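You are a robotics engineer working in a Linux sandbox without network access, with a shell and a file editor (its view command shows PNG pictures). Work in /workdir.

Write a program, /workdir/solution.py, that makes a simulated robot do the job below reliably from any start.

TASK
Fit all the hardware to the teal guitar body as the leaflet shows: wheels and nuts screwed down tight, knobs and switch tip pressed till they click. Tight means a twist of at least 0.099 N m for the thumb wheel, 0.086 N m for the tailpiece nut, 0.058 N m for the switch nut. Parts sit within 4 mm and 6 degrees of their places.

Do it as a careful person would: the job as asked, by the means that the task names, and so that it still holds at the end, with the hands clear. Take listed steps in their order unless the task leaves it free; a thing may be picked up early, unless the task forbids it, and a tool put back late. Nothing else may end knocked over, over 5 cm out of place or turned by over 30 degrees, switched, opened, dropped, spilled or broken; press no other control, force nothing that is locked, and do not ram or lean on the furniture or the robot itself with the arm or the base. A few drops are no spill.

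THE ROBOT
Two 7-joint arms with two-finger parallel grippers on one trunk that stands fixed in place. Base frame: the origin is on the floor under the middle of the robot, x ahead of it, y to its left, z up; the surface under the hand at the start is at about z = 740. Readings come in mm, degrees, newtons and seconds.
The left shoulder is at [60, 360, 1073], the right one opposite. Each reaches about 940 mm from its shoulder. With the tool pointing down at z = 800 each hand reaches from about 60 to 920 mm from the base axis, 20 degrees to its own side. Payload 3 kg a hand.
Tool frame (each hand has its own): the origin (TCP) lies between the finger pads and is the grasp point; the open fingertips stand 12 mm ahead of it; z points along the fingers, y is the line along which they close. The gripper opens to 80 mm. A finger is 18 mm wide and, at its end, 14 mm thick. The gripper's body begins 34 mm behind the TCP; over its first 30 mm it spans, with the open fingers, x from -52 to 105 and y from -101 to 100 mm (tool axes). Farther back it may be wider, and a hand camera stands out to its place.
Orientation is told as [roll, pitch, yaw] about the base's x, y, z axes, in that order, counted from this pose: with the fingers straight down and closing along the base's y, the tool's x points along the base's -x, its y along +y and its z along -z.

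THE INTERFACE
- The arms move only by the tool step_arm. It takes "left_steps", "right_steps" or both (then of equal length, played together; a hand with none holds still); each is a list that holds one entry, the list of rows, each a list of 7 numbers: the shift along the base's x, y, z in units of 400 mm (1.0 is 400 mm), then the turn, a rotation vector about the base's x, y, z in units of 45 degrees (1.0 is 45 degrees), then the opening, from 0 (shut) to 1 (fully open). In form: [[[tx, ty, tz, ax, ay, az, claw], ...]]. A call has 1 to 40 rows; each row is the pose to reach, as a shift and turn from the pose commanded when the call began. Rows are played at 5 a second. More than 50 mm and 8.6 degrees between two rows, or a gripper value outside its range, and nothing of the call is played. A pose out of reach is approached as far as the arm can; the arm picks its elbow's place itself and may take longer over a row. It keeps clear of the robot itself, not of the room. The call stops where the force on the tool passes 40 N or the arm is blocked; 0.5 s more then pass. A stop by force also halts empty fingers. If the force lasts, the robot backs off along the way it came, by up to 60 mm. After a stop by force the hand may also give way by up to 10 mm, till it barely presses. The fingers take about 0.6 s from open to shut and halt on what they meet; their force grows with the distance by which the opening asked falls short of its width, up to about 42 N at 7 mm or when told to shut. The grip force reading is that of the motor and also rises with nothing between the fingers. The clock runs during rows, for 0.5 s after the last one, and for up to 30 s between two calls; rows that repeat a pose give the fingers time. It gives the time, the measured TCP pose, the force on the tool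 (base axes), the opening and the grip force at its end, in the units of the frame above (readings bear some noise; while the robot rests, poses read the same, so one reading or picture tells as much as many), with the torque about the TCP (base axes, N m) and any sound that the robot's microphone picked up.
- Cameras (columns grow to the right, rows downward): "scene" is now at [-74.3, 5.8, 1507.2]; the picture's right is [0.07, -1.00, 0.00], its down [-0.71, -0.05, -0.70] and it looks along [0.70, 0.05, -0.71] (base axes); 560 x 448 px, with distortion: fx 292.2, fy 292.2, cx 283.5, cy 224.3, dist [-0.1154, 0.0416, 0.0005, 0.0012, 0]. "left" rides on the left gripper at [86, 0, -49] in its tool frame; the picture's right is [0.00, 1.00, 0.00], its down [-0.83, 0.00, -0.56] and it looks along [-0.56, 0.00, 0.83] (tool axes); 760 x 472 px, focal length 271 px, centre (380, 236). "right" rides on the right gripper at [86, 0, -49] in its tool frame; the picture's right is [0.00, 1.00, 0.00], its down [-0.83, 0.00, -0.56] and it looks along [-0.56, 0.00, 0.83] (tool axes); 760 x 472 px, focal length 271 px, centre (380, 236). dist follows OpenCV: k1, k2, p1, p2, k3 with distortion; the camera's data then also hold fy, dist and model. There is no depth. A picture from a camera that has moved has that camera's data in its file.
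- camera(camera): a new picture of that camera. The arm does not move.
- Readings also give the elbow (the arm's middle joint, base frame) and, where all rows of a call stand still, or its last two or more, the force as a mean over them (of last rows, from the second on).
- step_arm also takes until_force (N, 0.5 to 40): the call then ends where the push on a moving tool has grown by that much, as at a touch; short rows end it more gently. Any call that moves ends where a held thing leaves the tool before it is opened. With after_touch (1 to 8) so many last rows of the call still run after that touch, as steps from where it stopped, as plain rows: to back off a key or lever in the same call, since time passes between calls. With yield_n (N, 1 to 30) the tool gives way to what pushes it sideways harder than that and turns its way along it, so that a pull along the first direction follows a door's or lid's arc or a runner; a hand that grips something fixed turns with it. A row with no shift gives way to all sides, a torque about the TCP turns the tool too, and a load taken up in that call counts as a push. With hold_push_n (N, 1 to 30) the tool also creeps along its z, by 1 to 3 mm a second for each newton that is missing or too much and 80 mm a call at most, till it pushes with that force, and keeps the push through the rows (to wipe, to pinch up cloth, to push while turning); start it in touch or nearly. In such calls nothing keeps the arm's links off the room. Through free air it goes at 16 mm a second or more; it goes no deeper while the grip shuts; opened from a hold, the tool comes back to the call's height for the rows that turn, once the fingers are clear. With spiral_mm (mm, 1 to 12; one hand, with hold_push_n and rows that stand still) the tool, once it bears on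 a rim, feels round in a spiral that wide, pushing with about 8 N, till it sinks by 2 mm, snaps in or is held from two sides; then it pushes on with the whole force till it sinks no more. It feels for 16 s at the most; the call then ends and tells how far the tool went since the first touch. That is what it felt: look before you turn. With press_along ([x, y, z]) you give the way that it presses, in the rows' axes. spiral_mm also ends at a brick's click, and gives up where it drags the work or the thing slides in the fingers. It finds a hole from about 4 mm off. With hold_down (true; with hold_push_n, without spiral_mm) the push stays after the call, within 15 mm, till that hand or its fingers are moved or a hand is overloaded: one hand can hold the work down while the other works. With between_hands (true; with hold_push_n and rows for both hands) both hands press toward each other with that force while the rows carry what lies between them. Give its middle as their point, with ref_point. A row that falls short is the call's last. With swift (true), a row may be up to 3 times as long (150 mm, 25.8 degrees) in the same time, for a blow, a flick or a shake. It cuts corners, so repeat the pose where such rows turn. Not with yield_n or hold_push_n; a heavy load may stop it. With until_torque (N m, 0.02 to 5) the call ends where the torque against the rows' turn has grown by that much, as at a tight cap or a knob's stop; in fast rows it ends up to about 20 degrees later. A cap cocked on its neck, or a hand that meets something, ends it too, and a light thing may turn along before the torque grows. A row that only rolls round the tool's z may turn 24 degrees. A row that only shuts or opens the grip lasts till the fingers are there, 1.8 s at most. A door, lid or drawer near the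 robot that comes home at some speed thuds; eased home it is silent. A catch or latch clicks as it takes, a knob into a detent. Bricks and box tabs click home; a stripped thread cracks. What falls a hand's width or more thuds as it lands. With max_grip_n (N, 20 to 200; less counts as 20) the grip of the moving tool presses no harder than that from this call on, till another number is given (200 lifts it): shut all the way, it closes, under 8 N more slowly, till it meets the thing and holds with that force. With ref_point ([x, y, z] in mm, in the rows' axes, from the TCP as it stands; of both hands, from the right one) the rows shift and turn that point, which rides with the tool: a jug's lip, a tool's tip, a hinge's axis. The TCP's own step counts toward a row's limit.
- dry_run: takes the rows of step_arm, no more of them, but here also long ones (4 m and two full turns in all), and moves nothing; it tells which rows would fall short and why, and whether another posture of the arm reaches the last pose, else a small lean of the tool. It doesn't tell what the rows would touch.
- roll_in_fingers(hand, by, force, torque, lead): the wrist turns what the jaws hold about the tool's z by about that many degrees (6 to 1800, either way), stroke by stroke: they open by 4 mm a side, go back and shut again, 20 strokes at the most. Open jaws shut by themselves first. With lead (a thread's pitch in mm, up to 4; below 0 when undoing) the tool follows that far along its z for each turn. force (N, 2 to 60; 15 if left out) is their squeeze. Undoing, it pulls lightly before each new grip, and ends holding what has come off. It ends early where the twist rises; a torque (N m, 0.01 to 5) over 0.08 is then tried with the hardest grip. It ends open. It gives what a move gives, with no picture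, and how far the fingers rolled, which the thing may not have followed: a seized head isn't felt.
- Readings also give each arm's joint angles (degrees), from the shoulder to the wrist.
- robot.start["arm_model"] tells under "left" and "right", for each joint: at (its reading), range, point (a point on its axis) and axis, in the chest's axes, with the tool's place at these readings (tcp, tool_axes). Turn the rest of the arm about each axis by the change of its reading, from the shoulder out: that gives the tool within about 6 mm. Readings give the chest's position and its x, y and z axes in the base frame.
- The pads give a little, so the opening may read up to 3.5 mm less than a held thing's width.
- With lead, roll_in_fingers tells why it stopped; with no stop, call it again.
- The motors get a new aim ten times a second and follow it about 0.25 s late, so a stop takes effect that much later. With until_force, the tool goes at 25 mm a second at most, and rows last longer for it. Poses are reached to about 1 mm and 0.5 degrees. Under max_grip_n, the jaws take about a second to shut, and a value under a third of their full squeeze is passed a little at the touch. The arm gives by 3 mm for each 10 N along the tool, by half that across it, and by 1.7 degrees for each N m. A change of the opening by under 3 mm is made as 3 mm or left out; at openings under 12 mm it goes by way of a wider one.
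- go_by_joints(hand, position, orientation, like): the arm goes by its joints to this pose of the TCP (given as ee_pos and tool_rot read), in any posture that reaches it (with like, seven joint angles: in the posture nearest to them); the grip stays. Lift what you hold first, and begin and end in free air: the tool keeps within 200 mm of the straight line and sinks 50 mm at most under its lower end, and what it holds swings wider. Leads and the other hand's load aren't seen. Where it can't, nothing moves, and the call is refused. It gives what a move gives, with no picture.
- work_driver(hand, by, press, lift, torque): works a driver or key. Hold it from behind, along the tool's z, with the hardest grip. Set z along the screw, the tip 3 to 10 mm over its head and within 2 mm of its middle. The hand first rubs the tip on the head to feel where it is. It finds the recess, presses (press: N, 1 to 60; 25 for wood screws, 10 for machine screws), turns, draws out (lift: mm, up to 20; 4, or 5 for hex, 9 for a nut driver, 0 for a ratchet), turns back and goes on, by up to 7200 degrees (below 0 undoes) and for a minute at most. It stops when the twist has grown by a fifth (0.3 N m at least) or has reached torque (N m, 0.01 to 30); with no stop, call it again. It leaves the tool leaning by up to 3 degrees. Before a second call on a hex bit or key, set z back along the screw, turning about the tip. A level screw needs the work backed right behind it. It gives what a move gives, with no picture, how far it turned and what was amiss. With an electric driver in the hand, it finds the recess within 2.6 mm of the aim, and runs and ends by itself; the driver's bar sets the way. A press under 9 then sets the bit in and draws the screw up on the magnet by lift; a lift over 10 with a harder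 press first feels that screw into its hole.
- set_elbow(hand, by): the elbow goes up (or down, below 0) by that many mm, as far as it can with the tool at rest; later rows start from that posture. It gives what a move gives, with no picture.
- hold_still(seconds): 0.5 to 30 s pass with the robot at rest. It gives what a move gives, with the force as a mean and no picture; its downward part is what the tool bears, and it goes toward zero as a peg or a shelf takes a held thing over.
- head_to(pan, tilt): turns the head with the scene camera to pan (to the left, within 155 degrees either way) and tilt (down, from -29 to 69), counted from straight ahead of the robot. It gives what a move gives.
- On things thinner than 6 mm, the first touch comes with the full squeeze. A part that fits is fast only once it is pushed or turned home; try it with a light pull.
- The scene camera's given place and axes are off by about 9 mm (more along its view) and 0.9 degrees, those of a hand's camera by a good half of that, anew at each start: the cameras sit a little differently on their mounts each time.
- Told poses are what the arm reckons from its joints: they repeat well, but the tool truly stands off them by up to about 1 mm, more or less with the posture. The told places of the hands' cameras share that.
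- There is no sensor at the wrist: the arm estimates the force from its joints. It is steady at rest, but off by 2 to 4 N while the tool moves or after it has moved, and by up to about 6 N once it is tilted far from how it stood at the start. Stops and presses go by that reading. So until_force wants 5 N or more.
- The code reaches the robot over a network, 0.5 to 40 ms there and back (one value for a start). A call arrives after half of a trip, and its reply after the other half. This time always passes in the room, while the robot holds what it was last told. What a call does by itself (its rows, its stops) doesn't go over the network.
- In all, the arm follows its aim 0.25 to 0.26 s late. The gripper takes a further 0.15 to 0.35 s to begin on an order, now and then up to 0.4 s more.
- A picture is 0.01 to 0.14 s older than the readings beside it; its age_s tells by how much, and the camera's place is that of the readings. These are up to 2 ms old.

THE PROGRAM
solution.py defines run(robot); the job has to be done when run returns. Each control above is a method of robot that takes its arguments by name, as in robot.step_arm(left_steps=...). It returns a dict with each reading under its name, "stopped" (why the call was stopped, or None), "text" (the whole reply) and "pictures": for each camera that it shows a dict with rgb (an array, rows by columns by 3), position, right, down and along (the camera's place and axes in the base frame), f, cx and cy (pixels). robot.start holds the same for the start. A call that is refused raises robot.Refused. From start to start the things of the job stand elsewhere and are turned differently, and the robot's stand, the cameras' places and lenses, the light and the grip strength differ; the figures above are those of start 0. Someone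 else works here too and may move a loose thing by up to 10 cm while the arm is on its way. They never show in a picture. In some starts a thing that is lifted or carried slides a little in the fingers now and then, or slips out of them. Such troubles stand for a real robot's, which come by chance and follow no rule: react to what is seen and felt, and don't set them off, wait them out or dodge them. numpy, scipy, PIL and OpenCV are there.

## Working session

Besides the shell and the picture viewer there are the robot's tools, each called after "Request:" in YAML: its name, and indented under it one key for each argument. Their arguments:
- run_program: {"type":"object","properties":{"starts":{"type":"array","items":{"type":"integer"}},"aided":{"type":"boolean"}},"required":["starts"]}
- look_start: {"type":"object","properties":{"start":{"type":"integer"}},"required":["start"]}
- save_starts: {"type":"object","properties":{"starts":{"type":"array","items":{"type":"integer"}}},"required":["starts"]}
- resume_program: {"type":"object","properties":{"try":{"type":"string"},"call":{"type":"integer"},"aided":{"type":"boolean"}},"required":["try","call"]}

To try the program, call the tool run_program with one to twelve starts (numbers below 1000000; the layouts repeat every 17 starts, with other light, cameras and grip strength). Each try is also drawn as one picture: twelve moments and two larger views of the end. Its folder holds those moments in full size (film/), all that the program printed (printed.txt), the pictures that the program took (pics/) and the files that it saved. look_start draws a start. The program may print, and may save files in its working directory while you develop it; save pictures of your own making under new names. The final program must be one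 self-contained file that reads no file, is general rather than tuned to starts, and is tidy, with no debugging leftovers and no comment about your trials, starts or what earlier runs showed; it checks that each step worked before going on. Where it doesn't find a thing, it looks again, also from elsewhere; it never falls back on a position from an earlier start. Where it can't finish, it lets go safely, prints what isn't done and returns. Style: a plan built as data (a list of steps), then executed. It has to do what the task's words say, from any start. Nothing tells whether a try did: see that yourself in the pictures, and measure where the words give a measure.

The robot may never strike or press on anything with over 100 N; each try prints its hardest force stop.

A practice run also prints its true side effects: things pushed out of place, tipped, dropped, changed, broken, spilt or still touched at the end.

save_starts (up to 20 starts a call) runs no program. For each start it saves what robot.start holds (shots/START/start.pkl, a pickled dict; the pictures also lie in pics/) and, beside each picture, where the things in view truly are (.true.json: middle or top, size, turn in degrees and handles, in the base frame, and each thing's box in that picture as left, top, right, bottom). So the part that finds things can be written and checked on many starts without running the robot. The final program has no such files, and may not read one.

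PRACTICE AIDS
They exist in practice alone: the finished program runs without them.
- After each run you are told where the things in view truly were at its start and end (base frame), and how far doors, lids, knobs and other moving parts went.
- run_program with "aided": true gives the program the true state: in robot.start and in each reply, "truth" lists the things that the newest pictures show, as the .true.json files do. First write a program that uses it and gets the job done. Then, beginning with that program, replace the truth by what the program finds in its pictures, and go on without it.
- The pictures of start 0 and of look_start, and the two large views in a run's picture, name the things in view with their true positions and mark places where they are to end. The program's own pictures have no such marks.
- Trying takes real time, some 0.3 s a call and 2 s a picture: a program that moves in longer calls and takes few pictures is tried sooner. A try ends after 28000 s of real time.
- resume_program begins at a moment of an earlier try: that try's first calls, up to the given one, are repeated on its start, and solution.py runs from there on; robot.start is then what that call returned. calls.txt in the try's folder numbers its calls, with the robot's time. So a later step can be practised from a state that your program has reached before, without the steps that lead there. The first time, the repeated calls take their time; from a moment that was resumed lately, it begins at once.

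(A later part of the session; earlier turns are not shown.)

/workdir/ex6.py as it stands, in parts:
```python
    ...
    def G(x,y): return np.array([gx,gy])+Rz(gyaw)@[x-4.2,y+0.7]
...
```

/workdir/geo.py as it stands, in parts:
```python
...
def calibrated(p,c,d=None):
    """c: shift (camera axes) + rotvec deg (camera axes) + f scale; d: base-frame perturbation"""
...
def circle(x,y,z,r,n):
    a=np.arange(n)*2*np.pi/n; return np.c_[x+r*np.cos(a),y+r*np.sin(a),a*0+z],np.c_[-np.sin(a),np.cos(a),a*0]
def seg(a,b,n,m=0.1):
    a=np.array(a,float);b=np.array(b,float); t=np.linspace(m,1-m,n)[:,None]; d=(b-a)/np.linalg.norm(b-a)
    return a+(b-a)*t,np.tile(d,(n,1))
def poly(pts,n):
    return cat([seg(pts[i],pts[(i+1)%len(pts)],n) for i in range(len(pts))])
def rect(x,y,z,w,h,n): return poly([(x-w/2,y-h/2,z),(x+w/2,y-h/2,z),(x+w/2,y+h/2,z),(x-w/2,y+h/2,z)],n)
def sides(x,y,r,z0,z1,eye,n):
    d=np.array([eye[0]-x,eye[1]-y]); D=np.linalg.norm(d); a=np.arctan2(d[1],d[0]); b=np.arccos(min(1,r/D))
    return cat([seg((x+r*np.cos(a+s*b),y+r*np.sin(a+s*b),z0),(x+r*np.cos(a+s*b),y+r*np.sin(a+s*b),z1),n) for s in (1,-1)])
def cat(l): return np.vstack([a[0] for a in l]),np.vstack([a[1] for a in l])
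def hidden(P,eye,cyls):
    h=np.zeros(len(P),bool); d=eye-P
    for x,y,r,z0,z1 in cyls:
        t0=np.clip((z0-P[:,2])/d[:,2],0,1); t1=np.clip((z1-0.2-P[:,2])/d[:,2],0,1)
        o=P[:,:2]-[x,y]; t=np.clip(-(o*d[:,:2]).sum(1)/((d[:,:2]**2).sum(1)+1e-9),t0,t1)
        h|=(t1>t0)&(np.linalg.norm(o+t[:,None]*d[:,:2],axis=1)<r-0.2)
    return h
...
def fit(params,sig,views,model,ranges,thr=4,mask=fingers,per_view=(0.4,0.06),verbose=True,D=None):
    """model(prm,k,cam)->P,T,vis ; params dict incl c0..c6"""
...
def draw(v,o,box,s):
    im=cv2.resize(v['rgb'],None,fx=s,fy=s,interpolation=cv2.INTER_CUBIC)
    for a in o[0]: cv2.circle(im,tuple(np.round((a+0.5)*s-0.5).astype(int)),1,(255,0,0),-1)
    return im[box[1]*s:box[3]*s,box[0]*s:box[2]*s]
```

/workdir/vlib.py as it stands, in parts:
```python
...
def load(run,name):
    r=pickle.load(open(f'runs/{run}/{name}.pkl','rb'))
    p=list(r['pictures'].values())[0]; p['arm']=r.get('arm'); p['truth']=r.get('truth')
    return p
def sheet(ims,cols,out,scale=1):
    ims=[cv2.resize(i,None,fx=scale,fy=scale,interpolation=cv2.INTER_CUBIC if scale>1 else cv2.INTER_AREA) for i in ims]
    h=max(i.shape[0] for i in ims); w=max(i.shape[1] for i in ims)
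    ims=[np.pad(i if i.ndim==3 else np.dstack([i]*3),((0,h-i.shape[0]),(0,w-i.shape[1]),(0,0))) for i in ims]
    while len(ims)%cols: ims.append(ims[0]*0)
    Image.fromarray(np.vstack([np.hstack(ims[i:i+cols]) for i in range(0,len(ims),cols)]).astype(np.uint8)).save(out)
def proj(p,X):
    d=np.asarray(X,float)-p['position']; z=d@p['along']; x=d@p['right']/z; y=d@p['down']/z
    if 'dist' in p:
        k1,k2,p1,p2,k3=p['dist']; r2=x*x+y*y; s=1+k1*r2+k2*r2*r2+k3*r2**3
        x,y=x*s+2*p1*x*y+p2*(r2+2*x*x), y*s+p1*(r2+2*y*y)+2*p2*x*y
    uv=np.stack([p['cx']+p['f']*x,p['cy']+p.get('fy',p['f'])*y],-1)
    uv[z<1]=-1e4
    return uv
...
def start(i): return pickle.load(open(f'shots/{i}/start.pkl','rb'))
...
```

View /workdir/v/a.png

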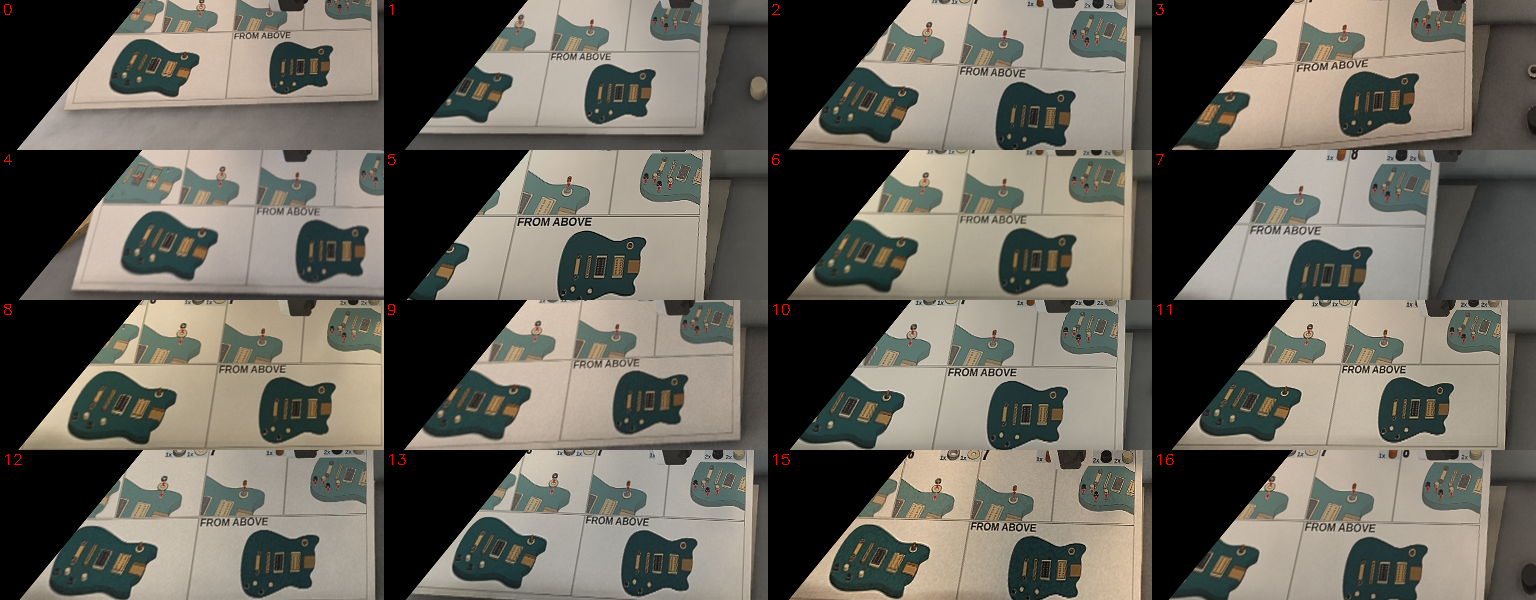

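View /workdir/v/b.png

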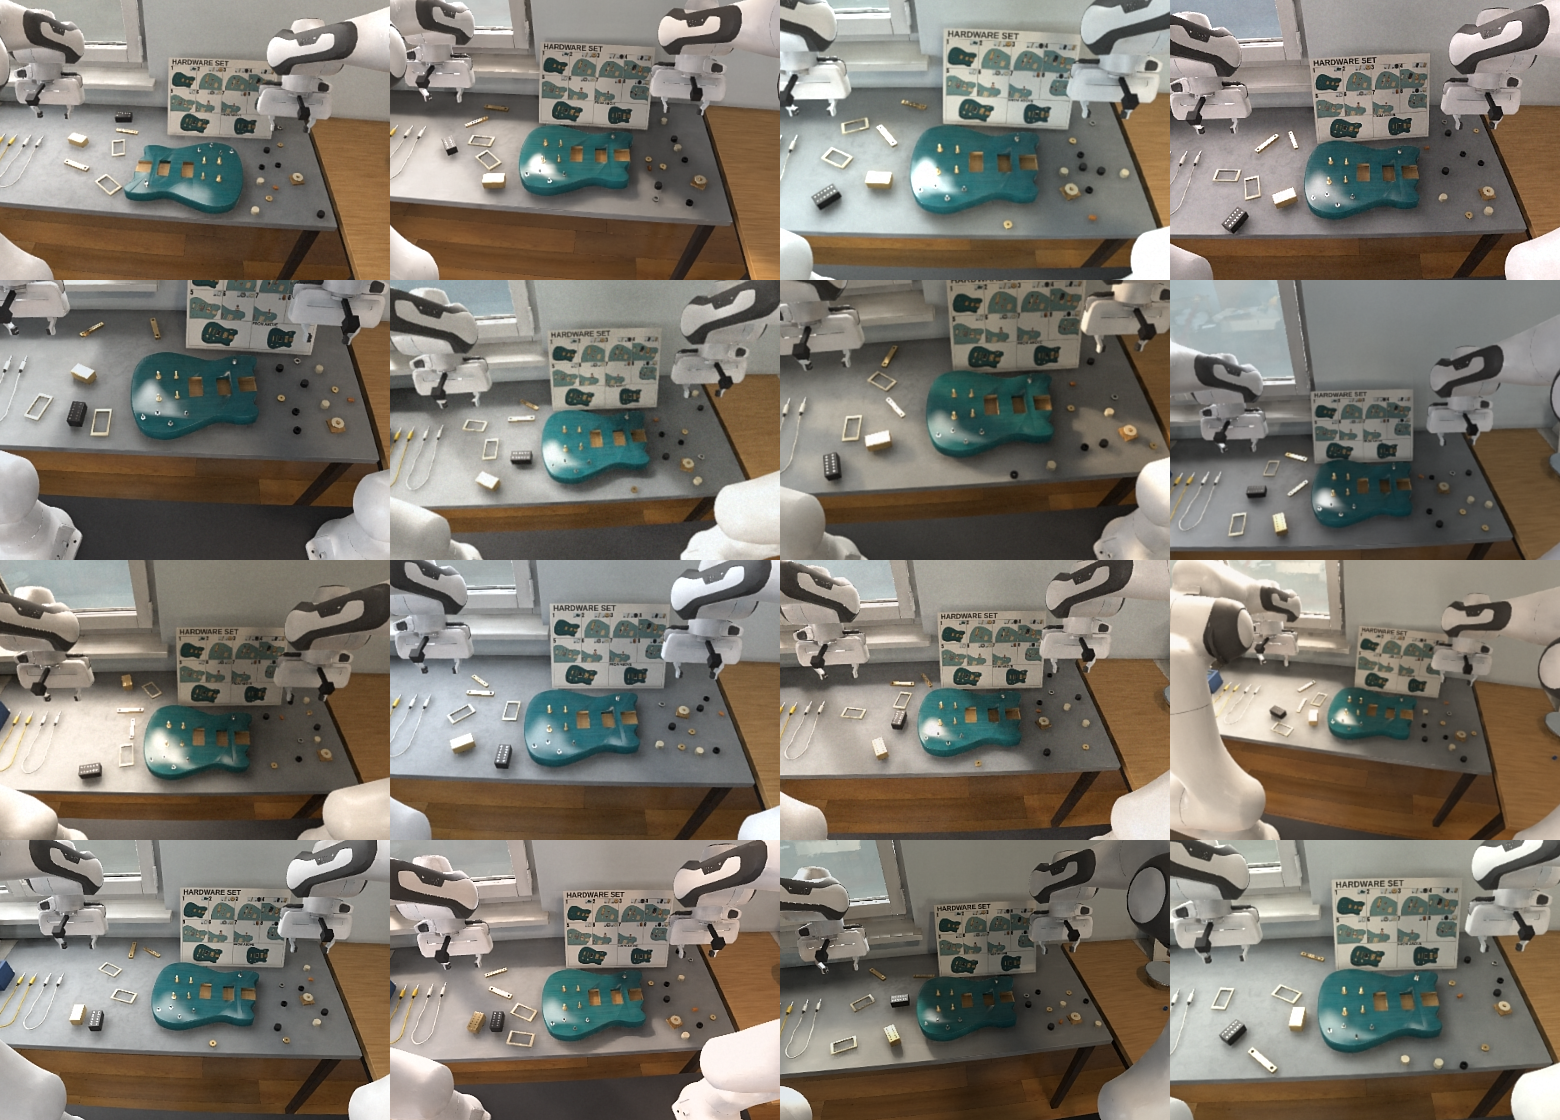

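```bash
cd /workdir
cat > cal1.py <<'E'
from geo import *
def model(q,k,cam):
    R=Rot.from_euler('z',q['gyaw'],degrees=True).as_matrix(); o=np.array([q['gx'],q['gy'],q['top']]); eye=R.T@(cam['position']-o)
    L=[rect(0,0,0,q['cw'],q['cl'],14),rect(q['nx'],0,0,q['cw'],q['cl'],14)]; C=[]
    L+=[seg((125,-25,0),(125,25,0),14)]+[seg((125,s*27,0),(160,s*27,0),10) for s in (1,-1)]
    for x,y,f,r,z in [(-55,s*37,6,2.5,26) for s in (1,-1)]+[(-107,s*41,8,4,24) for s in (1,-1)]:
        L+=[sides(x,y,r,4,20,eye,6),circle(x,y,2.5,f,14)]; C+=[(x,y,r,0,z)]
    for x,y in ((-33,-96),(-111,-88),(-77,-125),(-151,-100)):
        L+=[poly([(x+6.5*np.cos(a),y+6.5*np.sin(a),2.5) for a in np.radians(np.arange(6)*60+90)],2),sides(x,y,3,4,13,eye,4)]; C+=[(x,y,3,0,15)]
    x,y=125,86
    L+=[sides(x,y,6,1,9,eye,5),sides(x,y,2,13,24,eye,6)]; C+=[(x,y,2,0,28),(x,y,6,0,11)]
    P,T=cat(L); return P@R.T+o,T@R.T,~hidden(P,eye,C)
if __name__=='__main__':
  res={}
  for st in (5,6,13,16):
    for h in 'RL':
        V=[load(f'012_start{st}',f'D{k}{h}') for k in range(7)]
        g=[t for v in V for t in v['truth'] if t['name']=='guitar body'][0]; a=np.radians(g['yaw'])
        prm={f'c{i}':0. for i in range(7)}; prm.update(gx=g['centre'][0]-4.2*np.cos(a)-.7*np.sin(a),gy=g['centre'][1]-4.2*np.sin(a)+.7*np.cos(a),gyaw=g['yaw'],top=782,cw=40,cl=72,nx=82)
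        t0=(prm['gx'],prm['gy'],prm['gyaw'])
        sig={k:0 for k in prm}; sig.update({k:4 for k in 'c0 c1 c2 gx gy gyaw'.split()}); sig.update(c3=.5,c4=.5,c5=.5)
        m=lambda uv:uv[:,1]>315
        prm,D,out=fit(prm,sig,V,model,[20,16,12,9,6,4],mask=m,per_view=(0.05,0.01),verbose=False)
        sig.update(top=1)
        print(st,h,np.round(t0,1),end=' '); prm,D,out=fit(prm,sig,V,model,[3,2,2,1.5,1.5],mask=m,verbose=False)
        r=np.concatenate([np.linalg.norm(o[0]-o[1],axis=1)[o[2]>4] for o in out])
        print(' '.join(f'{k}={prm[k]:.2f}' for k in prm if sig[k]),'med',np.median(r).round(2),'Dmax',np.abs(D).max(0).round(2))
        res[st,h]=(prm,D)
  pickle.dump(res,open('cal1.pkl','wb'))
E
time python cal1.py
```

```text
5 R [462.6 -58.8 -88. ] c0=4.65 c1=4.31 c2=3.18 c3=1.32 c4=-0.39 c5=-2.55 gx=463.30 gy=-58.55 gyaw=-85.71 top=781.98 med 0.7 Dmax [0.36 0.19 0.38 0.04 0.02 0.04]
5 L [462.6 -58.8 -88. ] c0=2.60 c1=4.56 c2=2.53 c3=-0.17 c4=0.10 c5=-0.00 gx=463.32 gy=-57.73 gyaw=-88.39 top=782.00 med 0.29 Dmax [0.32 0.75 1.06 0.04 0.04 0.11]
6 R [478.8 -57.8 -91. ] c0=-2.60 c1=0.55 c2=-4.84 c3=1.71 c4=0.45 c5=-1.37 gx=479.81 gy=-55.49 gyaw=-89.40 top=781.97 med 0.62 Dmax [0.68 0.57 0.87 0.04 0.04 0.07]
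6 L [478.8 -57.8 -91. ] c0=-2.08 c1=-1.23 c2=9.64 c3=0.49 c4=1.11 c5=-1.50 gx=479.42 gy=-57.24 gyaw=-89.09 top=782.07 med 0.47 Dmax [0.44 0.42 0.62 0.05 0.03 0.13]
13 R [449.6 -64.8 -88. ] c0=-6.25 c1=-0.99 c2=-8.73 c3=-0.19 c4=0.64 c5=-0.46 gx=450.83 gy=-64.08 gyaw=-88.04 top=781.96 med 0.19 Dmax [0.23 0.2  0.16 0.03 0.02 0.03]
13 L [449.6 -64.8 -88. ] c0=0.14 c1=1.60 c2=-10.79 c3=-0.28 c4=0.69 c5=-1.42 gx=450.94 gy=-64.43 gyaw=-87.00 top=781.85 med 0.32 Dmax [0.2  0.35 0.67 0.07 0.04 0.13]
16 R [516.7 -84.8 -90. ] c0=-2.38 c1=-0.25 c2=1.18 c3=-0.33 c4=-0.26 c5=-0.37 gx=517.35 gy=-83.35 gyaw=-89.67 top=782.00 med 0.2 Dmax [0.16 0.22 0.27 0.11 0.02 0.04]
16 L [516.7 -84.8 -90. ] c0=1.87 c1=-3.19 c2=0.64 c3=0.51 c4=0.08 c5=-0.21 gx=516.66 gy=-83.20 gyaw=-89.43 top=781.99 med 0.22 Dmax [0.22 0.17 0.19 0.13 0.02 0.05]
real	0m32.913s
user	0m32.676s
sys	0m0.276s
```

```bash
cd /workdir; cat > t1.py <<'E'
from geo import *
res=pickle.load(open('cal1.pkl','rb'))
R0=np.diag([-1.,1.,-1.])
ims=[]
for st,h in ((13,'R'),(16,'R'),(16,'L')):
    prm,D=res[st,h]; n={'R':'right','L':'left'}[h]
    for k,box in ((1,(300,310,460,472)),(0,(170,310,330,472)),(3,(440,310,600,472))):
        v=load(f'012_start{st}',f'D{k}{h}'); cam=calibrated(v,np.array([prm[f'c{i}'] for i in range(7)]))
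        R=Rot.from_euler('xyz',v['arm'][n+'_tool_rot'],degrees=True).as_matrix()@R0; p=np.array(v['arm'][n+'_ee_pos']); g=v['arm'][n+'_finger_gap']/2
        if k==1: print(R.T@(v['position']-p),R.T@v['along'],g)
        P=np.vstack([poly([(9,s*g,12),(9,s*(g+14),12),(9,s*(g+14),-6),(9,s*g,-6)],12)[0] for s in (1,-1)])
        im=draw(v,(proj(cam,P@R.T+p),),box,3); ims.append(np.clip(255*(im/255.)**0.7,0,255))
sheet(ims,3,'v/a.png')
E
python t1.py
```

```text
[ 85.29747419  -0.12873413 -48.45105081] [-5.61478150e-01 -5.75853087e-04  8.27523562e-01] 0.0
[ 86.09633368   1.09792025 -48.25179684] [-5.61306246e-01  5.49707771e-04  8.27621898e-01] 0.0
[ 86.43517582   0.94040556 -48.40171504] [-0.56164523  0.00151651  0.82739861] 0.0
```

View /workdir/v/a.png

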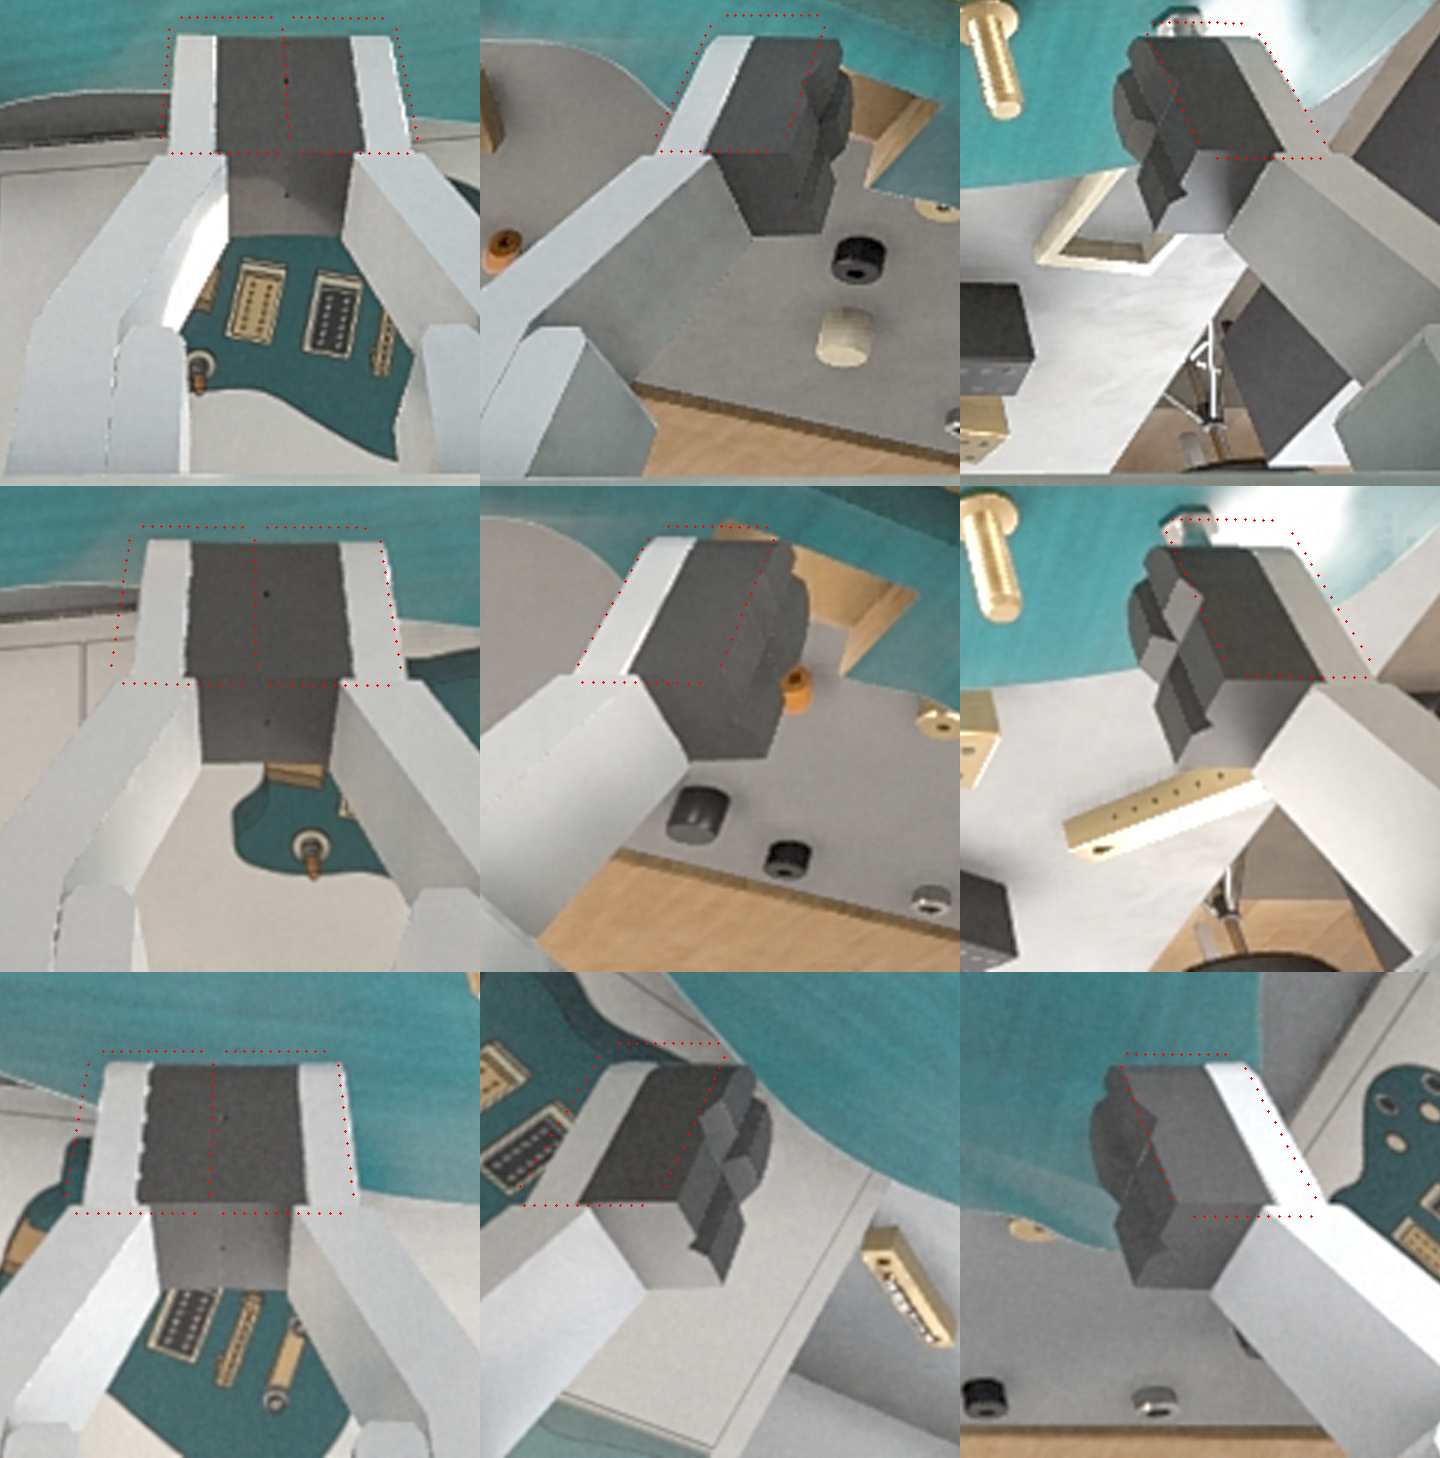

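```bash
cd /workdir; cat > t1.py <<'E'
from geo import *
np.set_printoptions(precision=2,suppress=True,linewidth=200)
R0=np.diag([-1.,1.,-1.])
for st,h in ((13,'R'),(16,'R'),(16,'L')):
    n={'R':'right','L':'left'}[h]
    for k in range(7):
        v=load(f'012_start{st}',f'D{k}{h}')
        R=Rot.from_euler('xyz',v['arm'][n+'_tool_rot'],degrees=True).as_matrix()@R0; p=np.array(v['arm'][n+'_ee_pos'])
        A=np.array([v['right'],v['down'],v['along']]).T; N=np.array([[0,1,0],[-.8266,0,-.5628],[-.5628,0,.8266]]).T
        print(st,h,k,R.T@(v['position']-p),v['position']-p-R@[86,0,-49],Rot.from_matrix(A@(R@N).T).as_rotvec(degrees=True),v['arm'][n+'_tool_rot'],v.get('age_s'))
for i in (0,1,2,13,16):
    s=start(i)
    for n in ('left','right'):
        v=s['pictures'][n];R=Rot.from_euler('xyz',s[n+'_tool_rot'],degrees=True).as_matrix()@R0; p=np.array(s[n+'_ee_pos']); print(i,n,R.T@(v['position']-p),R.T@v['along']*100)
print(v.keys())
E
python t1.py
```

```text
13 R 0 [ 85.31   0.35 -48.5 ] [ 0.69 -0.36 -0.5 ] [ 0.02  0.1  -0.04] [0.2, 0.0, -54.9] 0.034
13 R 1 [ 85.3   -0.13 -48.45] [ 0.67 -0.25 -0.55] [ 0.04  0.08 -0.09] [-0.1, 0.1, -10.1] 0.017
13 R 2 [ 85.62  -0.59 -48.6 ] [ 0.67 -0.2  -0.4 ] [-0.07  0.1   0.01] [0.2, 0.0, 39.9] 0.034
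13 R 3 [ 85.88  -0.7  -48.15] [ 0.7   0.11 -0.85] [-0.01  0.09 -0.04] [0.0, 0.1, 90.0] 0.017
13 R 4 [ 86.52  -0.59 -48.7 ] [ 0.78  0.04 -0.3 ] [-0.09  0.02 -0.02] [0.0, -0.2, 134.8] 0.033
13 R 5 [ 86.67  -0.22 -48.5 ] [ 0.67  0.22 -0.5 ] [-0.08  0.02 -0.01] [-0.2, 0.2, 179.9] 0.026
13 R 6 [ 86.65   0.65 -48.1 ] [ 0.92  0.   -0.9 ] [-0.01  0.02 -0.09] [0.0, 0.2, -134.9] 0.041
16 R 0 [ 86.51   0.58 -48.4 ] [ 0.18  0.75 -0.6 ] [ 0.18  0.06 -0.  ] [-0.1, -0.2, -54.9] 0.081
16 R 1 [ 86.1    1.1  -48.25] [ 0.09  1.1  -0.75] [ 0.1   0.09 -0.06] [-0.1, 0.1, -10.0] 0.087
16 R 2 [ 85.12   0.78 -48.6 ] [ 0.18  1.16 -0.4 ] [ 0.03  0.11 -0.06] [0.0, 0.0, 39.9] 0.082
16 R 3 [ 85.1   -0.25 -48.4 ] [ 0.25  0.9  -0.6 ] [ 0.1   0.11 -0.05] [0.0, 0.0, 89.9] 0.088
16 R 4 [ 85.76  -0.57 -48.55] [ 0.23  0.57 -0.45] [ 0.09  0.03 -0.07] [0.0, -0.1, 135.0] 0.094
16 R 5 [ 86.2   -0.82 -48.3 ] [ 0.2   0.82 -0.7 ] [ 0.05  0.07 -0.09] [-0.2, 0.0, -179.9] 0.09
16 R 6 [ 86.7   -0.6  -48.35] [ 0.08  0.92 -0.65] [ 0.17  0.03 -0.07] [-0.1, 0.1, -135.2] 0.086
16 L 0 [ 85.64   1.11 -48.55] [-0.7   0.93 -0.45] [ 0.11  0.1  -0.07] [0.0, -0.1, 54.9] 0.071
16 L 1 [ 86.44   0.94 -48.4 ] [-0.59  0.85 -0.6 ] [ 0.12  0.1  -0.04] [-0.1, 0.0, 10.0] 0.067
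16 L 2 [ 86.97   0.42 -48.6 ] [-0.47  0.94 -0.4 ] [ 0.11  0.09 -0.03] [-0.1, 0.0, -40.1] 0.096
16 L 3 [ 86.82  -0.17 -48.45] [-0.17  0.81 -0.55] [ 0.07  0.07 -0.08] [-0.2, -0.1, -90.0] 0.091
16 L 4 [ 86.54  -1.02 -48.45] [-0.34  1.1  -0.55] [ 0.12  0.09 -0.  ] [0.2, -0.1, -134.9] 0.098
16 L 5 [ 85.39  -0.63 -49.05] [-0.61  0.63  0.05] [ 0.06 -0.   -0.08] [0.2, 0.1, 180.0] 0.07
16 L 6 [ 84.94  -0.3  -48.55] [-0.54  0.97 -0.45] [ 0.05  0.06 -0.02] [-0.2, 0.1, 135.1] 0.077
0 left [ 86.39  -0.65 -48.65] [-56.26   0.14  82.66]
0 right [ 86.82  -0.2  -48.65] [-56.25   0.22  82.69]
1 left [ 86.7  -0.1 -48.6] [-56.13  -0.02  82.76]
1 right [ 86.5   0.6 -48.7] [-56.05  -0.07  82.81]
2 left [ 86.4   0.7 -48.4] [-56.32   0.03  82.63]
2 right [ 86.2    0.85 -48.5 ] [-56.26   0.    82.68]
13 left [ 85.1    0.22 -48.7 ] [-56.14   0.06  82.76]
13 right [ 85.5  -0.2 -48.8] [-56.16  -0.04  82.74]
16 left [ 86.6    0.85 -48.4 ] [-56.14   0.07  82.76]
16 right [ 85.8   0.9 -48.2] [-56.13   0.13  82.76]
dict_keys(['position', 'right', 'down', 'along', 'f', 'cx', 'cy', 'age_s', 'rgb'])
```

```bash
mkdir -p /workdir/src; cd /workdir
cat > src/10_geometry.py <<'E'
# ---------------------------------------------------------------------------------------------
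# Poses and solids
# ---------------------------------------------------------------------------------------------


def pose(at=(0, 0, 0), yaw=0.0, pitch=0.0):
    """The 4 x 4 pose at a point, pitched about y and then turned about z."""
    cy, sy = np.cos(np.radians(yaw)), np.sin(np.radians(yaw))
    cp, sp = np.cos(np.radians(pitch)), np.sin(np.radians(pitch))
    return np.array([[cy * cp, -sy, cy * sp, at[0]], [sy * cp, cy, sy * sp, at[1]],
                     [-sp, 0, cp, at[2]], [0, 0, 0, 1.0]])


def nudge(step):
    """The pose of a shift and a rotation vector."""
    result = pose(step[:3])
    result[:3, :3] = Rotation.from_rotvec(step[3:6], degrees=True).as_matrix()
    return result


def tool_pose(at, yaw=0.0, pitch=0.0):
    """The tool's pose: fingers down, and with a positive pitch the camera's side raised."""
    return pose(at, yaw, pitch) @ np.diag([-1.0, 1.0, -1.0, 1.0])


def carry(frame, points):
    """Points given in a frame, told in its parent."""
    return np.asarray(points, float) @ frame[:3, :3].T + frame[:3, 3]


def within(frame, points):
    """Points given in a frame's parent, told in the frame."""
    return (np.asarray(points, float) - frame[:3, 3]) @ frame[:3, :3]


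def heading(frame):
    return np.degrees(np.arctan2(-frame[0, 1], frame[1, 1]))


def wrap(angle, period=360.0):
    return (angle + period / 2) % period - period / 2


def apart(a, b):
    """The level distance between two poses."""
    return float(np.linalg.norm(a[:2, 3] - b[:2, 3]))


def line(a, b, spacing=3.0):
    """Points along a straight edge, and its direction at each."""
    a, b = np.asarray(a, float), np.asarray(b, float)
    length = np.linalg.norm(b - a)
    count = max(2, round(length / spacing))
    share = (np.arange(count)[:, None] + 0.5) / count
    return np.hstack([a + (b - a) * share, np.tile((b - a) / length, (count, 1))])


def circle(x, y, z, radius):
    turn = np.linspace(0, 2 * np.pi, max(10, round(2.6 * radius)), endpoint=False)
    cos, sin = np.cos(turn), np.sin(turn)
    return np.c_[x + radius * cos, y + radius * sin, z + 0 * cos, -sin, cos, 0 * cos]


def rectangle(x, y, z, length, width, spacing=3.0):
    corners = [(x + a * length / 2, y + b * width / 2, z) for a, b in ((-1, -1), (1, -1), (1, 1), (-1, 1))]
    return np.vstack([line(corners[i - 1], corners[i], spacing) for i in range(4)])


def moved(frame, edges):
    """Edge points (place and direction) given in a frame, told in its parent."""
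    return np.hstack([carry(frame, edges[:, :3]), edges[:, 3:] @ frame[:3, :3].T])


class Solid:
    """A box (length, width, height) or a drum (diameter, height) that stands on its frame."""

    def __init__(self, size, frame=None, marks=()):
        self.size, self.marks = size, marks
        self.frame = np.eye(4) if frame is None else frame
        self.round, self.height = len(size) == 2, size[-1]
        self.half = np.array([size[0], size[-2], size[-1]]) / 2

    def placed(self, frame):
        return Solid(self.size, frame @ self.frame, self.marks)

    def rim(self, z):
        return circle(0, 0, z, self.half[0]) if self.round else rectangle(0, 0, z, *self.size[:2])

    def edges(self, eye):
        """The edges seen from the eye, as a dict: outline, creases and marks on the top."""
        eye = within(self.frame, eye)
        outline, creases = [], [np.zeros((0, 6))]
        for z, face_seen in ((0, eye[2] < 0), (self.height, eye[2] > self.height)):
            rim = self.rim(z)
            side_seen = rim[:, 4] * (eye[0] - rim[:, 0]) > rim[:, 3] * (eye[1] - rim[:, 1])
            outline.append(rim[side_seen != face_seen])
            creases.append(rim[side_seen & face_seen])
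        if self.round:
            spread = np.arccos(min(1.0, self.half[0] / (np.hypot(*eye[:2]) + 1e-9)))
            turns = np.arctan2(eye[1], eye[0]) + np.array([spread, -spread])
            uprights = self.half[0] * np.c_[np.cos(turns), np.sin(turns)] if spread else []
        else:
            signs = np.array([(1, 1), (1, -1), (-1, 1), (-1, -1)])
            facing = signs * eye[:2] > self.half[:2]
            uprights = signs[facing[:, 0] != facing[:, 1]] * self.half[:2]
        outline += [line((x, y, 0), (x, y, self.height)) for x, y in uprights]
        marks = [np.zeros((0, 6))] + list(self.marks if eye[2] > self.height else ())
        return {name: moved(self.frame, np.vstack(edges))
                for name, edges in (('outline', outline), ('creases', creases), ('marks', marks))}

    def hides(self, points, eye, margin=-0.3):
        """Which of the points lie behind or within the solid, grown by the margin."""
        start = within(self.frame, points) - [0, 0, self.half[2]]
        way = within(self.frame, eye) - [0, 0, self.half[2]] - start
        way = np.where(np.abs(way) < 1e-9, 1e-9, way)
        half = self.half + margin
        ends = np.sort([(-half - start) / way, (half - start) / way], axis=0)
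        enter, leave = np.maximum(ends[0].max(1), 0), np.minimum(ends[1].min(1), 1)
        hidden = enter < leave
        if self.round:
            nearest = np.clip(-(start * way)[:, :2].sum(1) / (way[:, :2] ** 2).sum(1), enter, leave)
            hidden &= np.linalg.norm((start + nearest[:, None] * way)[:, :2], axis=1) < half[0]
        return hidden

    def distance(self, points):
        """How far the points are from the solid; negative within it."""
        local = np.abs(within(self.frame, points) - [0, 0, self.half[2]])
        if self.round:
            beyond = np.c_[np.hypot(local[:, 0], local[:, 1]), local[:, 2]] - self.half[1:]
        else:
            beyond = local - self.half
        return np.linalg.norm(np.maximum(beyond, 0), axis=1) + np.minimum(beyond.max(1), 0)


def span(x, y, z):
    """The box between the given bounds."""
    return Solid((abs(x[1] - x[0]), abs(y[1] - y[0]), abs(z[1] - z[0])), pose((np.mean(x), np.mean(y), min(z))))


def unhidden(edges, eye, solids, margin=-0.3):
    for solid in solids:
        edges = edges[~solid.hides(edges[:, :3], eye, margin)]
    return edges


E
cat > src/00_head.py <<'E'
"""Fits the hardware to the guitar body as the leaflet shows.

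Lengths are in mm, angles in degrees, forces in N and twists in N m.
"""
import itertools
from dataclasses import dataclass, field, replace

import cv2
import numpy as np
from scipy import ndimage
from scipy.interpolate import CubicSpline
from scipy.spatial.transform import Rotation

E
cat > src/30_view.py <<'E'
# ---------------------------------------------------------------------------------------------
# Pictures, and fitting edges to them
# ---------------------------------------------------------------------------------------------


class View:
    """A picture with its camera's pose. A hand's picture also knows the tool's pose and opening."""

    def __init__(self, picture, tcp=None, gap=0.0, mount=np.zeros(6)):
        self.picture, self.gap = picture, gap
        self.camera = pose(picture['position'])
        self.camera[:3, :3] = np.transpose([picture['right'], picture['down'], picture['along']])
        self.blinds = []
        if tcp is not None:
            self.tool = self.camera @ np.linalg.inv(HAND_CAMERA)
            self.tool[:3, 3] = tcp
            self.blinds = [solid.placed(self.tool) for solid in finger_solids(gap)]
            self.remount(mount)
        self.tones = np.log(np.asarray(picture['rgb'], np.float32) + 12)

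    def remount(self, mount):
        self.camera = self.tool @ HAND_CAMERA @ nudge(mount)

    @property
    def eye(self):
        return self.camera[:3, 3]

    def project(self, points):
        local = within(self.camera, points)
        flat = local[..., :2] / np.maximum(local[..., 2:], 1e-3)
        if 'dist' in self.picture:
            square = (flat ** 2).sum(-1, keepdims=True)
            flat = flat * (1 + self.picture['dist'][0] * square + self.picture['dist'][1] * square ** 2)
        focal = self.picture['f'], self.picture.get('fy', self.picture['f'])
        return np.clip(flat * focal + (self.picture['cx'] - 0.5, self.picture['cy'] - 0.5), -1e4, 1e4)

    def frames(self, points):
        """Which of the points lie within the picture."""
        pixels = self.project(points)
        return ((pixels > 4) & (pixels < np.array(self.tones.shape[1::-1]) - 5)).all(-1)

    def shows(self, points):
        """Which of the points lie within the picture, clear of the fingers and what they hold."""
        seen = self.frames(points)
        for solid in self.blinds:
            seen &= ~solid.hides(points, self.eye, 1.5)
        return seen

    def sample(self, pixels, image=None):
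        """The log colours (or the values of another image) at an array of rows of pixels."""
        return cv2.remap(self.tones if image is None else image, pixels.astype(np.float32), None,
                         cv2.INTER_LINEAR, borderMode=cv2.BORDER_REPLICATE)

    def across(self, edges):
        """The pixels of edge points, and the unit normals of the edges there."""
        pixels = self.project(edges[:, :3])
        along = self.project(edges[:, :3] + 0.05 * edges[:, 3:]) - pixels
        return pixels, along[:, ::-1] * (-1, 1) / (np.linalg.norm(along, axis=1, keepdims=True) + 1e-12)

    def find_edges(self, pixels, normals, reach):
        """For each pixel, the offset along its normal to the likeliest edge, and that edge's strength."""
        offsets = np.arange(-reach - 2, reach + 2.01, 0.25)
        probes = pixels[:, None] + offsets[:, None] * normals[:, None]
        along = normals[:, None, ::-1] * (-1, 1)
        profile = np.sqrt(np.exp(np.mean([self.sample(probes + k * along) for k in (-1, 0, 1)], axis=0)))
        slope = np.linalg.norm(ndimage.gaussian_filter1d(profile, 2.5, axis=1, order=1), axis=2) * 4
        before, middle, after, offsets = slope[:, :-2], slope[:, 1:-1], slope[:, 2:], offsets[1:-1]
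        peaks = (middle > before) & (middle >= after) & (np.abs(offsets) <= reach)
        best = np.arange(len(pixels)), (peaks * np.sqrt(middle) * np.exp(-0.5 * (offsets / reach) ** 2)).argmax(1)
        shift = 0.5 * (before - after)[best] / ((before - 2 * middle + after)[best] - 1e-9)
        return offsets[best[1]] + 0.25 * np.clip(shift, -1, 1), middle[best] * peaks[best]

    def support(self, edges):
        """For each edge point, how clearly the picture shows an edge there, from 0 to 1."""
        if not len(edges):
            return np.zeros(0)
        offset, strength = self.find_edges(*self.across(edges), 2.0)
        return np.clip(strength / EDGE_STRENGTH - 0.25, 0, 1) * np.clip(2 - np.abs(offset), 0, 1)


def fit_edges(sightings, spread, reaches):
    """Finds the parameters, near zero and of the given spread, that lay edges best on pictures.

    sightings(x) lists (view, edges, place); place(x) sets the view's camera and gives the edges' frame.
    """
    x, weights = np.zeros(len(spread)), 1 / np.square(spread)
    for reach in reaches:
        normal_matrix, pull = np.diag(weights), -weights * x
        for view, edges, place in sightings(x):
            if len(edges) < 3:
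                continue
            shifted = [view.project(carry(place(x + step), edges[:, :3])) for step in 0.01 * np.eye(len(x))]
            pixels, normals = view.across(moved(place(x), edges))
            slopes = ((np.array(shifted) - pixels) * normals).sum(2).T / 0.01
            offset, strength = view.find_edges(pixels, normals, reach)
            trust = np.clip(strength / EDGE_STRENGTH - 0.25, 0, 1.5) / (1 + (offset / (0.25 * reach + 0.15)) ** 2)
            normal_matrix += slopes.T @ (slopes * trust[:, None])
            pull += slopes.T @ (trust * offset)
        x = x + np.linalg.solve(normal_matrix, pull)
    return x


E
cat > src/20_model.py <<'E'
HAND_CAMERA = np.array([[0, -0.8273, -0.5618, 86], [1, 0, 0, 0], [0, -0.5618, 0.8273, -49], [0, 0, 0, 1]])
EDGE_STRENGTH = 0.4
def finger_solids(gap):
    return [span((-9, 9), (side * (gap / 2 + inner), side * (gap / 2 + outer)), z)
            for side in (1, -1) for inner, outer, z in ((0, 14, (-6, 12)), (6, 20, (-18, -6)), (0, 26, (-40, -18)))]
E
cat > build.sh <<'E'
#!/bin/bash
cd /workdir; cat src/*.py > main.py
E
chmod +x build.sh; ./build.sh
cat > cal2.py <<'E'
from main import *
import vlib,pickle
np.set_printoptions(precision=2,suppress=True,linewidth=200)
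def V(run,name,mount=np.zeros(6)):
    p=vlib.load(run,name); n='left' if np.linalg.norm(p['arm']['left_ee_pos']-p['position'])<np.linalg.norm(p['arm']['right_ee_pos']-p['position']) else 'right'
    v=View(p,p['arm'][n+'_ee_pos'],p['arm'][n+'_finger_gap'],mount); v.truth=p['truth']; return v
def pad_edges(gap,px=8.8,t=8.0,zt=10.5,zb=-6,w=13.5):
    g=gap/2; L=[]
    for s in (1,-1):
        L+=[line((px,s*(g+t),zt-2),(px,s*(g+t),zb+2),1.5),line((px-2,s*(g+t),zb),(-px+2,s*(g+t),zb),2),line((px,s*(g+1.5),zt),(px,s*(g+t),zt),1.5),
            line((-px,s*(g+1.5),zb),(-px,s*(g+t-1),zb),2),line((px,s*(g+w),zt-3),(px,s*(g+w),zb+2),3)]
    return np.vstack(L)
def coarse(views):
    r=np.arange(-16,16.1,1.0); G=np.array(list(itertools.product(r,r,r))); score=0
    for v in views:
        g=v.gap/2; grey=cv2.GaussianBlur(v.tones.mean(2),(0,0),1.2)
        P=[];Q=[]
        for s in (1,-1):
            for z in (8,2,-4): P.append((8.8,s*(g+10.5),z)); Q.append((8.8,s*(g+6),z))
            for y in (3,6): P.append((8.8,s*(g+y),13)); Q.append((8.8,s*(g+y),8))
            for x in (4,-4): P.append((x,s*(g+10),-8)); Q.append((x,s*(g+5),-6))
        def look(P):
            L=within(HAND_CAMERA,P)[None]-G[:,None]; uv=L[...,:2]/L[...,2:]*v.picture['f']+(379.5,235.5)
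            uv=np.clip(np.round(uv).astype(int),0,(759,471)); return grey[uv[...,1],uv[...,0]]
        d=look(P)-look(Q); tip=np.array([0,0,0,1,1,0,0]*2,bool)
        score=score+np.minimum(np.where(tip,np.minimum(np.abs(d),.3),d),0.7).sum(1)
    return G[score.argmax()]
HW=[(Solid((2*r,z),pose((x,y,0)))) for x,y,r,z in [(-55,s*37,2.5,26) for s in (1,-1)]+[(-107,s*41,4,24) for s in (1,-1)]+[(x,y,3,14) for x,y in ((-33,-96),(-111,-88),(-77,-125),(-151,-100))]+[(125,86,6,11),(125,86,2,28)]]
HW+=[(Solid((2*r,2.5),pose((x,y,0)))) for x,y,r in [(-55,s*37,6) for s in (1,-1)]+[(-107,s*41,8) for s in (1,-1)]]
FLAT=np.vstack([rectangle(0,0,0,40,72),rectangle(82,0,0,40,72),line((125,-25,0),(125,25,0))]+[line((125,s*27,0),(160,s*27,0)) for s in (1,-1)])
def body(v,T):
    eye=within(T,v.eye); e=unhidden(np.vstack([FLAT]+[s.edges(eye)['outline'] for s in HW]),eye,HW); return e[v.shows(carry(T,e[:,:3]))]
if __name__=='__main__':
  res={}
  for st in (5,6,13,16):
    for h in 'RL':
        Vs=[V(f'012_start{st}',f'D{k}{h}') for k in range(7)]
        g=[t for v in Vs for t in v.truth if t['name']=='guitar body'][0]
        T0=pose((*g['centre'][:2],782),g['yaw'])@pose((-4.2,0.7,0))
        m0=np.r_[coarse([Vs[0],Vs[1]]),0,0,0]
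        def sight(x):
            out=[]
            for v in Vs:
                def pg(x,v=v): v.remount(m0+x[:6]); return T0@pose((x[6],x[7],x[9]),x[8])
                out.append((v,body(v,pg(x)),pg))
            return out
        x=fit_edges(sight,[3,3,3,.5,.5,.5,3,3,2,1],[8,6,5,4,3,2,2,1.5,1.5]); T=T0@pose((x[6],x[7],x[9]),x[8])
        sup=np.concatenate([v.support(moved(p(x),e)) for v,e,p in sight(x)]).mean()
        print(st,h,m0[:3],m0+x[:6],x[6:],T[:3,3],round(heading(T),2),round(sup,2)); res[st,h]=(m0+x[:6],T)
  pickle.dump(res,open('cal2.pkl','wb'))
E
time python cal2.py
```

```text
5 R [ 5.  2. 16.] [ 5.34  1.63 17.84  0.04 -0.39  0.16] [-0.47  0.16 -0.47 -0.01] [462.7  -58.3  781.99] -88.47 0.94
5 L [2. 6. 7.] [ 2.13  4.34  3.8  -0.07  0.12  0.13] [-0.7   0.1  -0.51 -0.17] [462.63 -58.08 781.83] -88.51 0.88
6 R [-2. -4. -6.] [-1.56 -4.47 -8.29  0.52 -0.28 -0.27] [-0.17  0.5  -0.42  0.39] [479.28 -57.65 782.39] -91.42 0.88
6 L [-2. -2. 12.] [-0.38 -4.04 12.34 -0.28  0.16  0.51] [-0.06  0.38 -0.36 -0.23] [479.16 -57.76 781.77] -91.36 0.88
13 R [-6. -1. -7.] [-6.45 -1.32 -8.19 -0.09  0.51 -0.23] [-0.77  0.59 -0.29 -0.14] [450.11 -63.98 781.86] -88.29 0.92
13 L [ 1.  3. -8.] [  0.7    1.7  -10.57   0.02   0.23  -0.74] [ 0.16  0.85  0.1  -0.6 ] [450.4  -64.91 781.4 ] -87.9 0.91
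16 R [-3.  1.  2.] [-2.71 -0.63  1.41 -0.31 -0.25 -0.32] [-0.61  0.49  0.31  0.15] [517.19 -84.19 782.15] -89.69 0.92
16 L [ 2. -2.  5.] [ 2.18 -3.17  4.97  0.21 -0.18  0.43] [-0.92 -0.15 -0.56  0.04] [516.55 -83.88 782.04] -90.56 0.48
real	0m11.148s
user	0m10.784s
sys	0m0.280s
```

```bash
cd /workdir; cat > cal3.py <<'E'
from cal2 import *
res=pickle.load(open('cal2.pkl','rb'))
# per edge family residual (mm) with guitar-only calibration
from scipy.optimize import least_squares
obs=[]
for (st,h),(m,T) in res.items():
    if (st,h)==(16,'L'): continue
    for k in range(7):
        v=V(f'012_start{st}',f'D{k}{h}',m); e=moved(v.tool,pad_edges(v.gap)); px,n=v.across(e); o,s=v.find_edges(px,n,4)
        obs.append((v,px+n*o[:,None],n,s))
cnt=[8,7,4,3,4]
def rs(d):
    out=[]
    for v,q,n,s in obs:
        import cal2
        e0=pad_edges(v.gap); 
        # linearised family: rebuild with same counts
        e=e0.copy(); fam=np.tile(np.repeat(np.arange(5),cnt),2); sg=np.repeat([1,-1],sum(cnt))
        e[fam==0,0]+=d[0]; e[fam==2,0]+=d[0]; e[fam==4,0]+=d[0]; e[fam==3,0]-=d[0]
        e[fam==0,1]+=(d[1]*sg)[fam==0]; e[fam==1,1]+=(d[5]*sg)[fam==1]; e[fam==4,1]+=(d[4]*sg)[fam==4]; e[fam==2,2]+=d[2]; e[(fam==1)|(fam==3),2]+=d[3]
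        out.append(((v.project(carry(v.tool,e[:,:3]))-q)*n).sum(1)*(s>0.4))
    return np.array(out)
print(len(pad_edges(0)))
s=least_squares(lambda d:rs(d).ravel(),np.zeros(6),loss='cauchy',f_scale=0.5); print(s.x)
r=rs(s.x); fam=np.tile(np.repeat(np.arange(5),cnt),2); sg=np.repeat([1,-1],sum(cnt))
for i in range(7): print([np.round(np.median(r[7*i:7*i+7][:,(fam==f)&(sg==g)]),2).item() for f in range(5) for g in (1,-1)])
for k in range(7): print(obs[k][0].gap,[np.round(np.median(r[k::7][:,(fam==f)&(sg==g)]),2).item() for f in range(5) for g in (1,-1)])
E
python cal3.py
```

```text
52
[ 1.47  0.19 -1.83  0.85 -0.12  0.38]
[0.0, 0.78, 1.51, -2.88, 0.16, -0.03, -0.31, 0.0, -1.02, 1.24]
[-1.01, 0.0, 0.0, -1.29, -1.66, 1.33, 0.38, -0.23, -1.41, 0.07]
[0.26, -0.53, -0.12, -0.38, -0.06, -0.0, 0.84, 0.0, 0.15, -1.05]
[0.0, 0.0, -0.18, 0.0, 2.4, -2.86, 0.0, 0.0, 0.03, -0.43]
[0.87, -0.83, -0.09, 0.2, 0.26, 0.13, 1.8, -1.48, 0.0, -0.35]
[0.0, 0.32, -0.79, 2.49, 1.87, -1.02, 0.0, -1.81, 1.65, 1.24]
[0.0, 0.0, 0.21, -0.91, -0.42, 0.57, 0.47, -0.57, -0.0, -0.48]
80.1 [0.0, 0.0, 0.47, -0.73, 0.31, -0.16, 0.0, -0.44, -0.08, -0.35]
0.0 [-0.63, 0.48, -3.16, 3.89, 0.04, 0.07, 0.06, -0.56, -1.01, 1.12]
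40.0 [0.86, 0.0, -0.38, -0.38, 0.19, 0.03, 0.0, -0.45, 0.4, -1.2]
80.1 [0.0, 0.0, 0.46, -0.82, 0.17, 0.08, 0.0, -0.58, -0.57, -0.04]
19.6 [1.48, 0.0, -0.43, 0.19, 0.12, 0.14, 0.03, -0.57, 1.33, -0.99]
0.0 [-0.87, 0.14, 0.0, 3.8, 0.26, -0.0, 0.0, 0.0, -1.66, 0.7]
59.6 [0.06, 0.0, -0.02, -0.67, 0.43, -0.1, 0.13, -0.32, 0.36, -0.09]
```

```bash
cd /workdir; cat > t1.py <<'E'
from cal2 import *
res=pickle.load(open('cal2.pkl','rb'))
ims=[]
for key in ((5,'R'),(13,'L'),(6,'R')):
    m,T=res[key]
    for k,s in ((1,0),(4,1),(2,1),(0,1),(0,-1)):
        v=V(f'012_start{key[0]}',f'D{k}{key[1]}',m)
        # rectify on the plane x=9 of the tool
        y=s*(v.gap/2+6)+np.arange(-17,17,0.11); z=np.arange(16,-22,-0.11); Z,Y=np.meshgrid(z,y,indexing='ij')
        im=v.sample(v.project(carry(v.tool,np.stack([Z*0+9,Y,Z],-1))),v.picture['rgb']); im=(255*(im/255.)**0.7).astype(np.uint8)
        for yy in (0,8,14):
            for sg in (1,-1):
                c=int(round((sg*(v.gap/2+yy)-y[0])/0.11))
                if 0<=c<im.shape[1]: im[::6,c]=(255,0,0)
        for zz in (12,-6): im[int((16-zz)/0.11),::6]=(255,0,0)
        ims.append(im)
vlib.sheet(ims,5,'v/a.png')
E
python t1.py
```

```text
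(no output)
```

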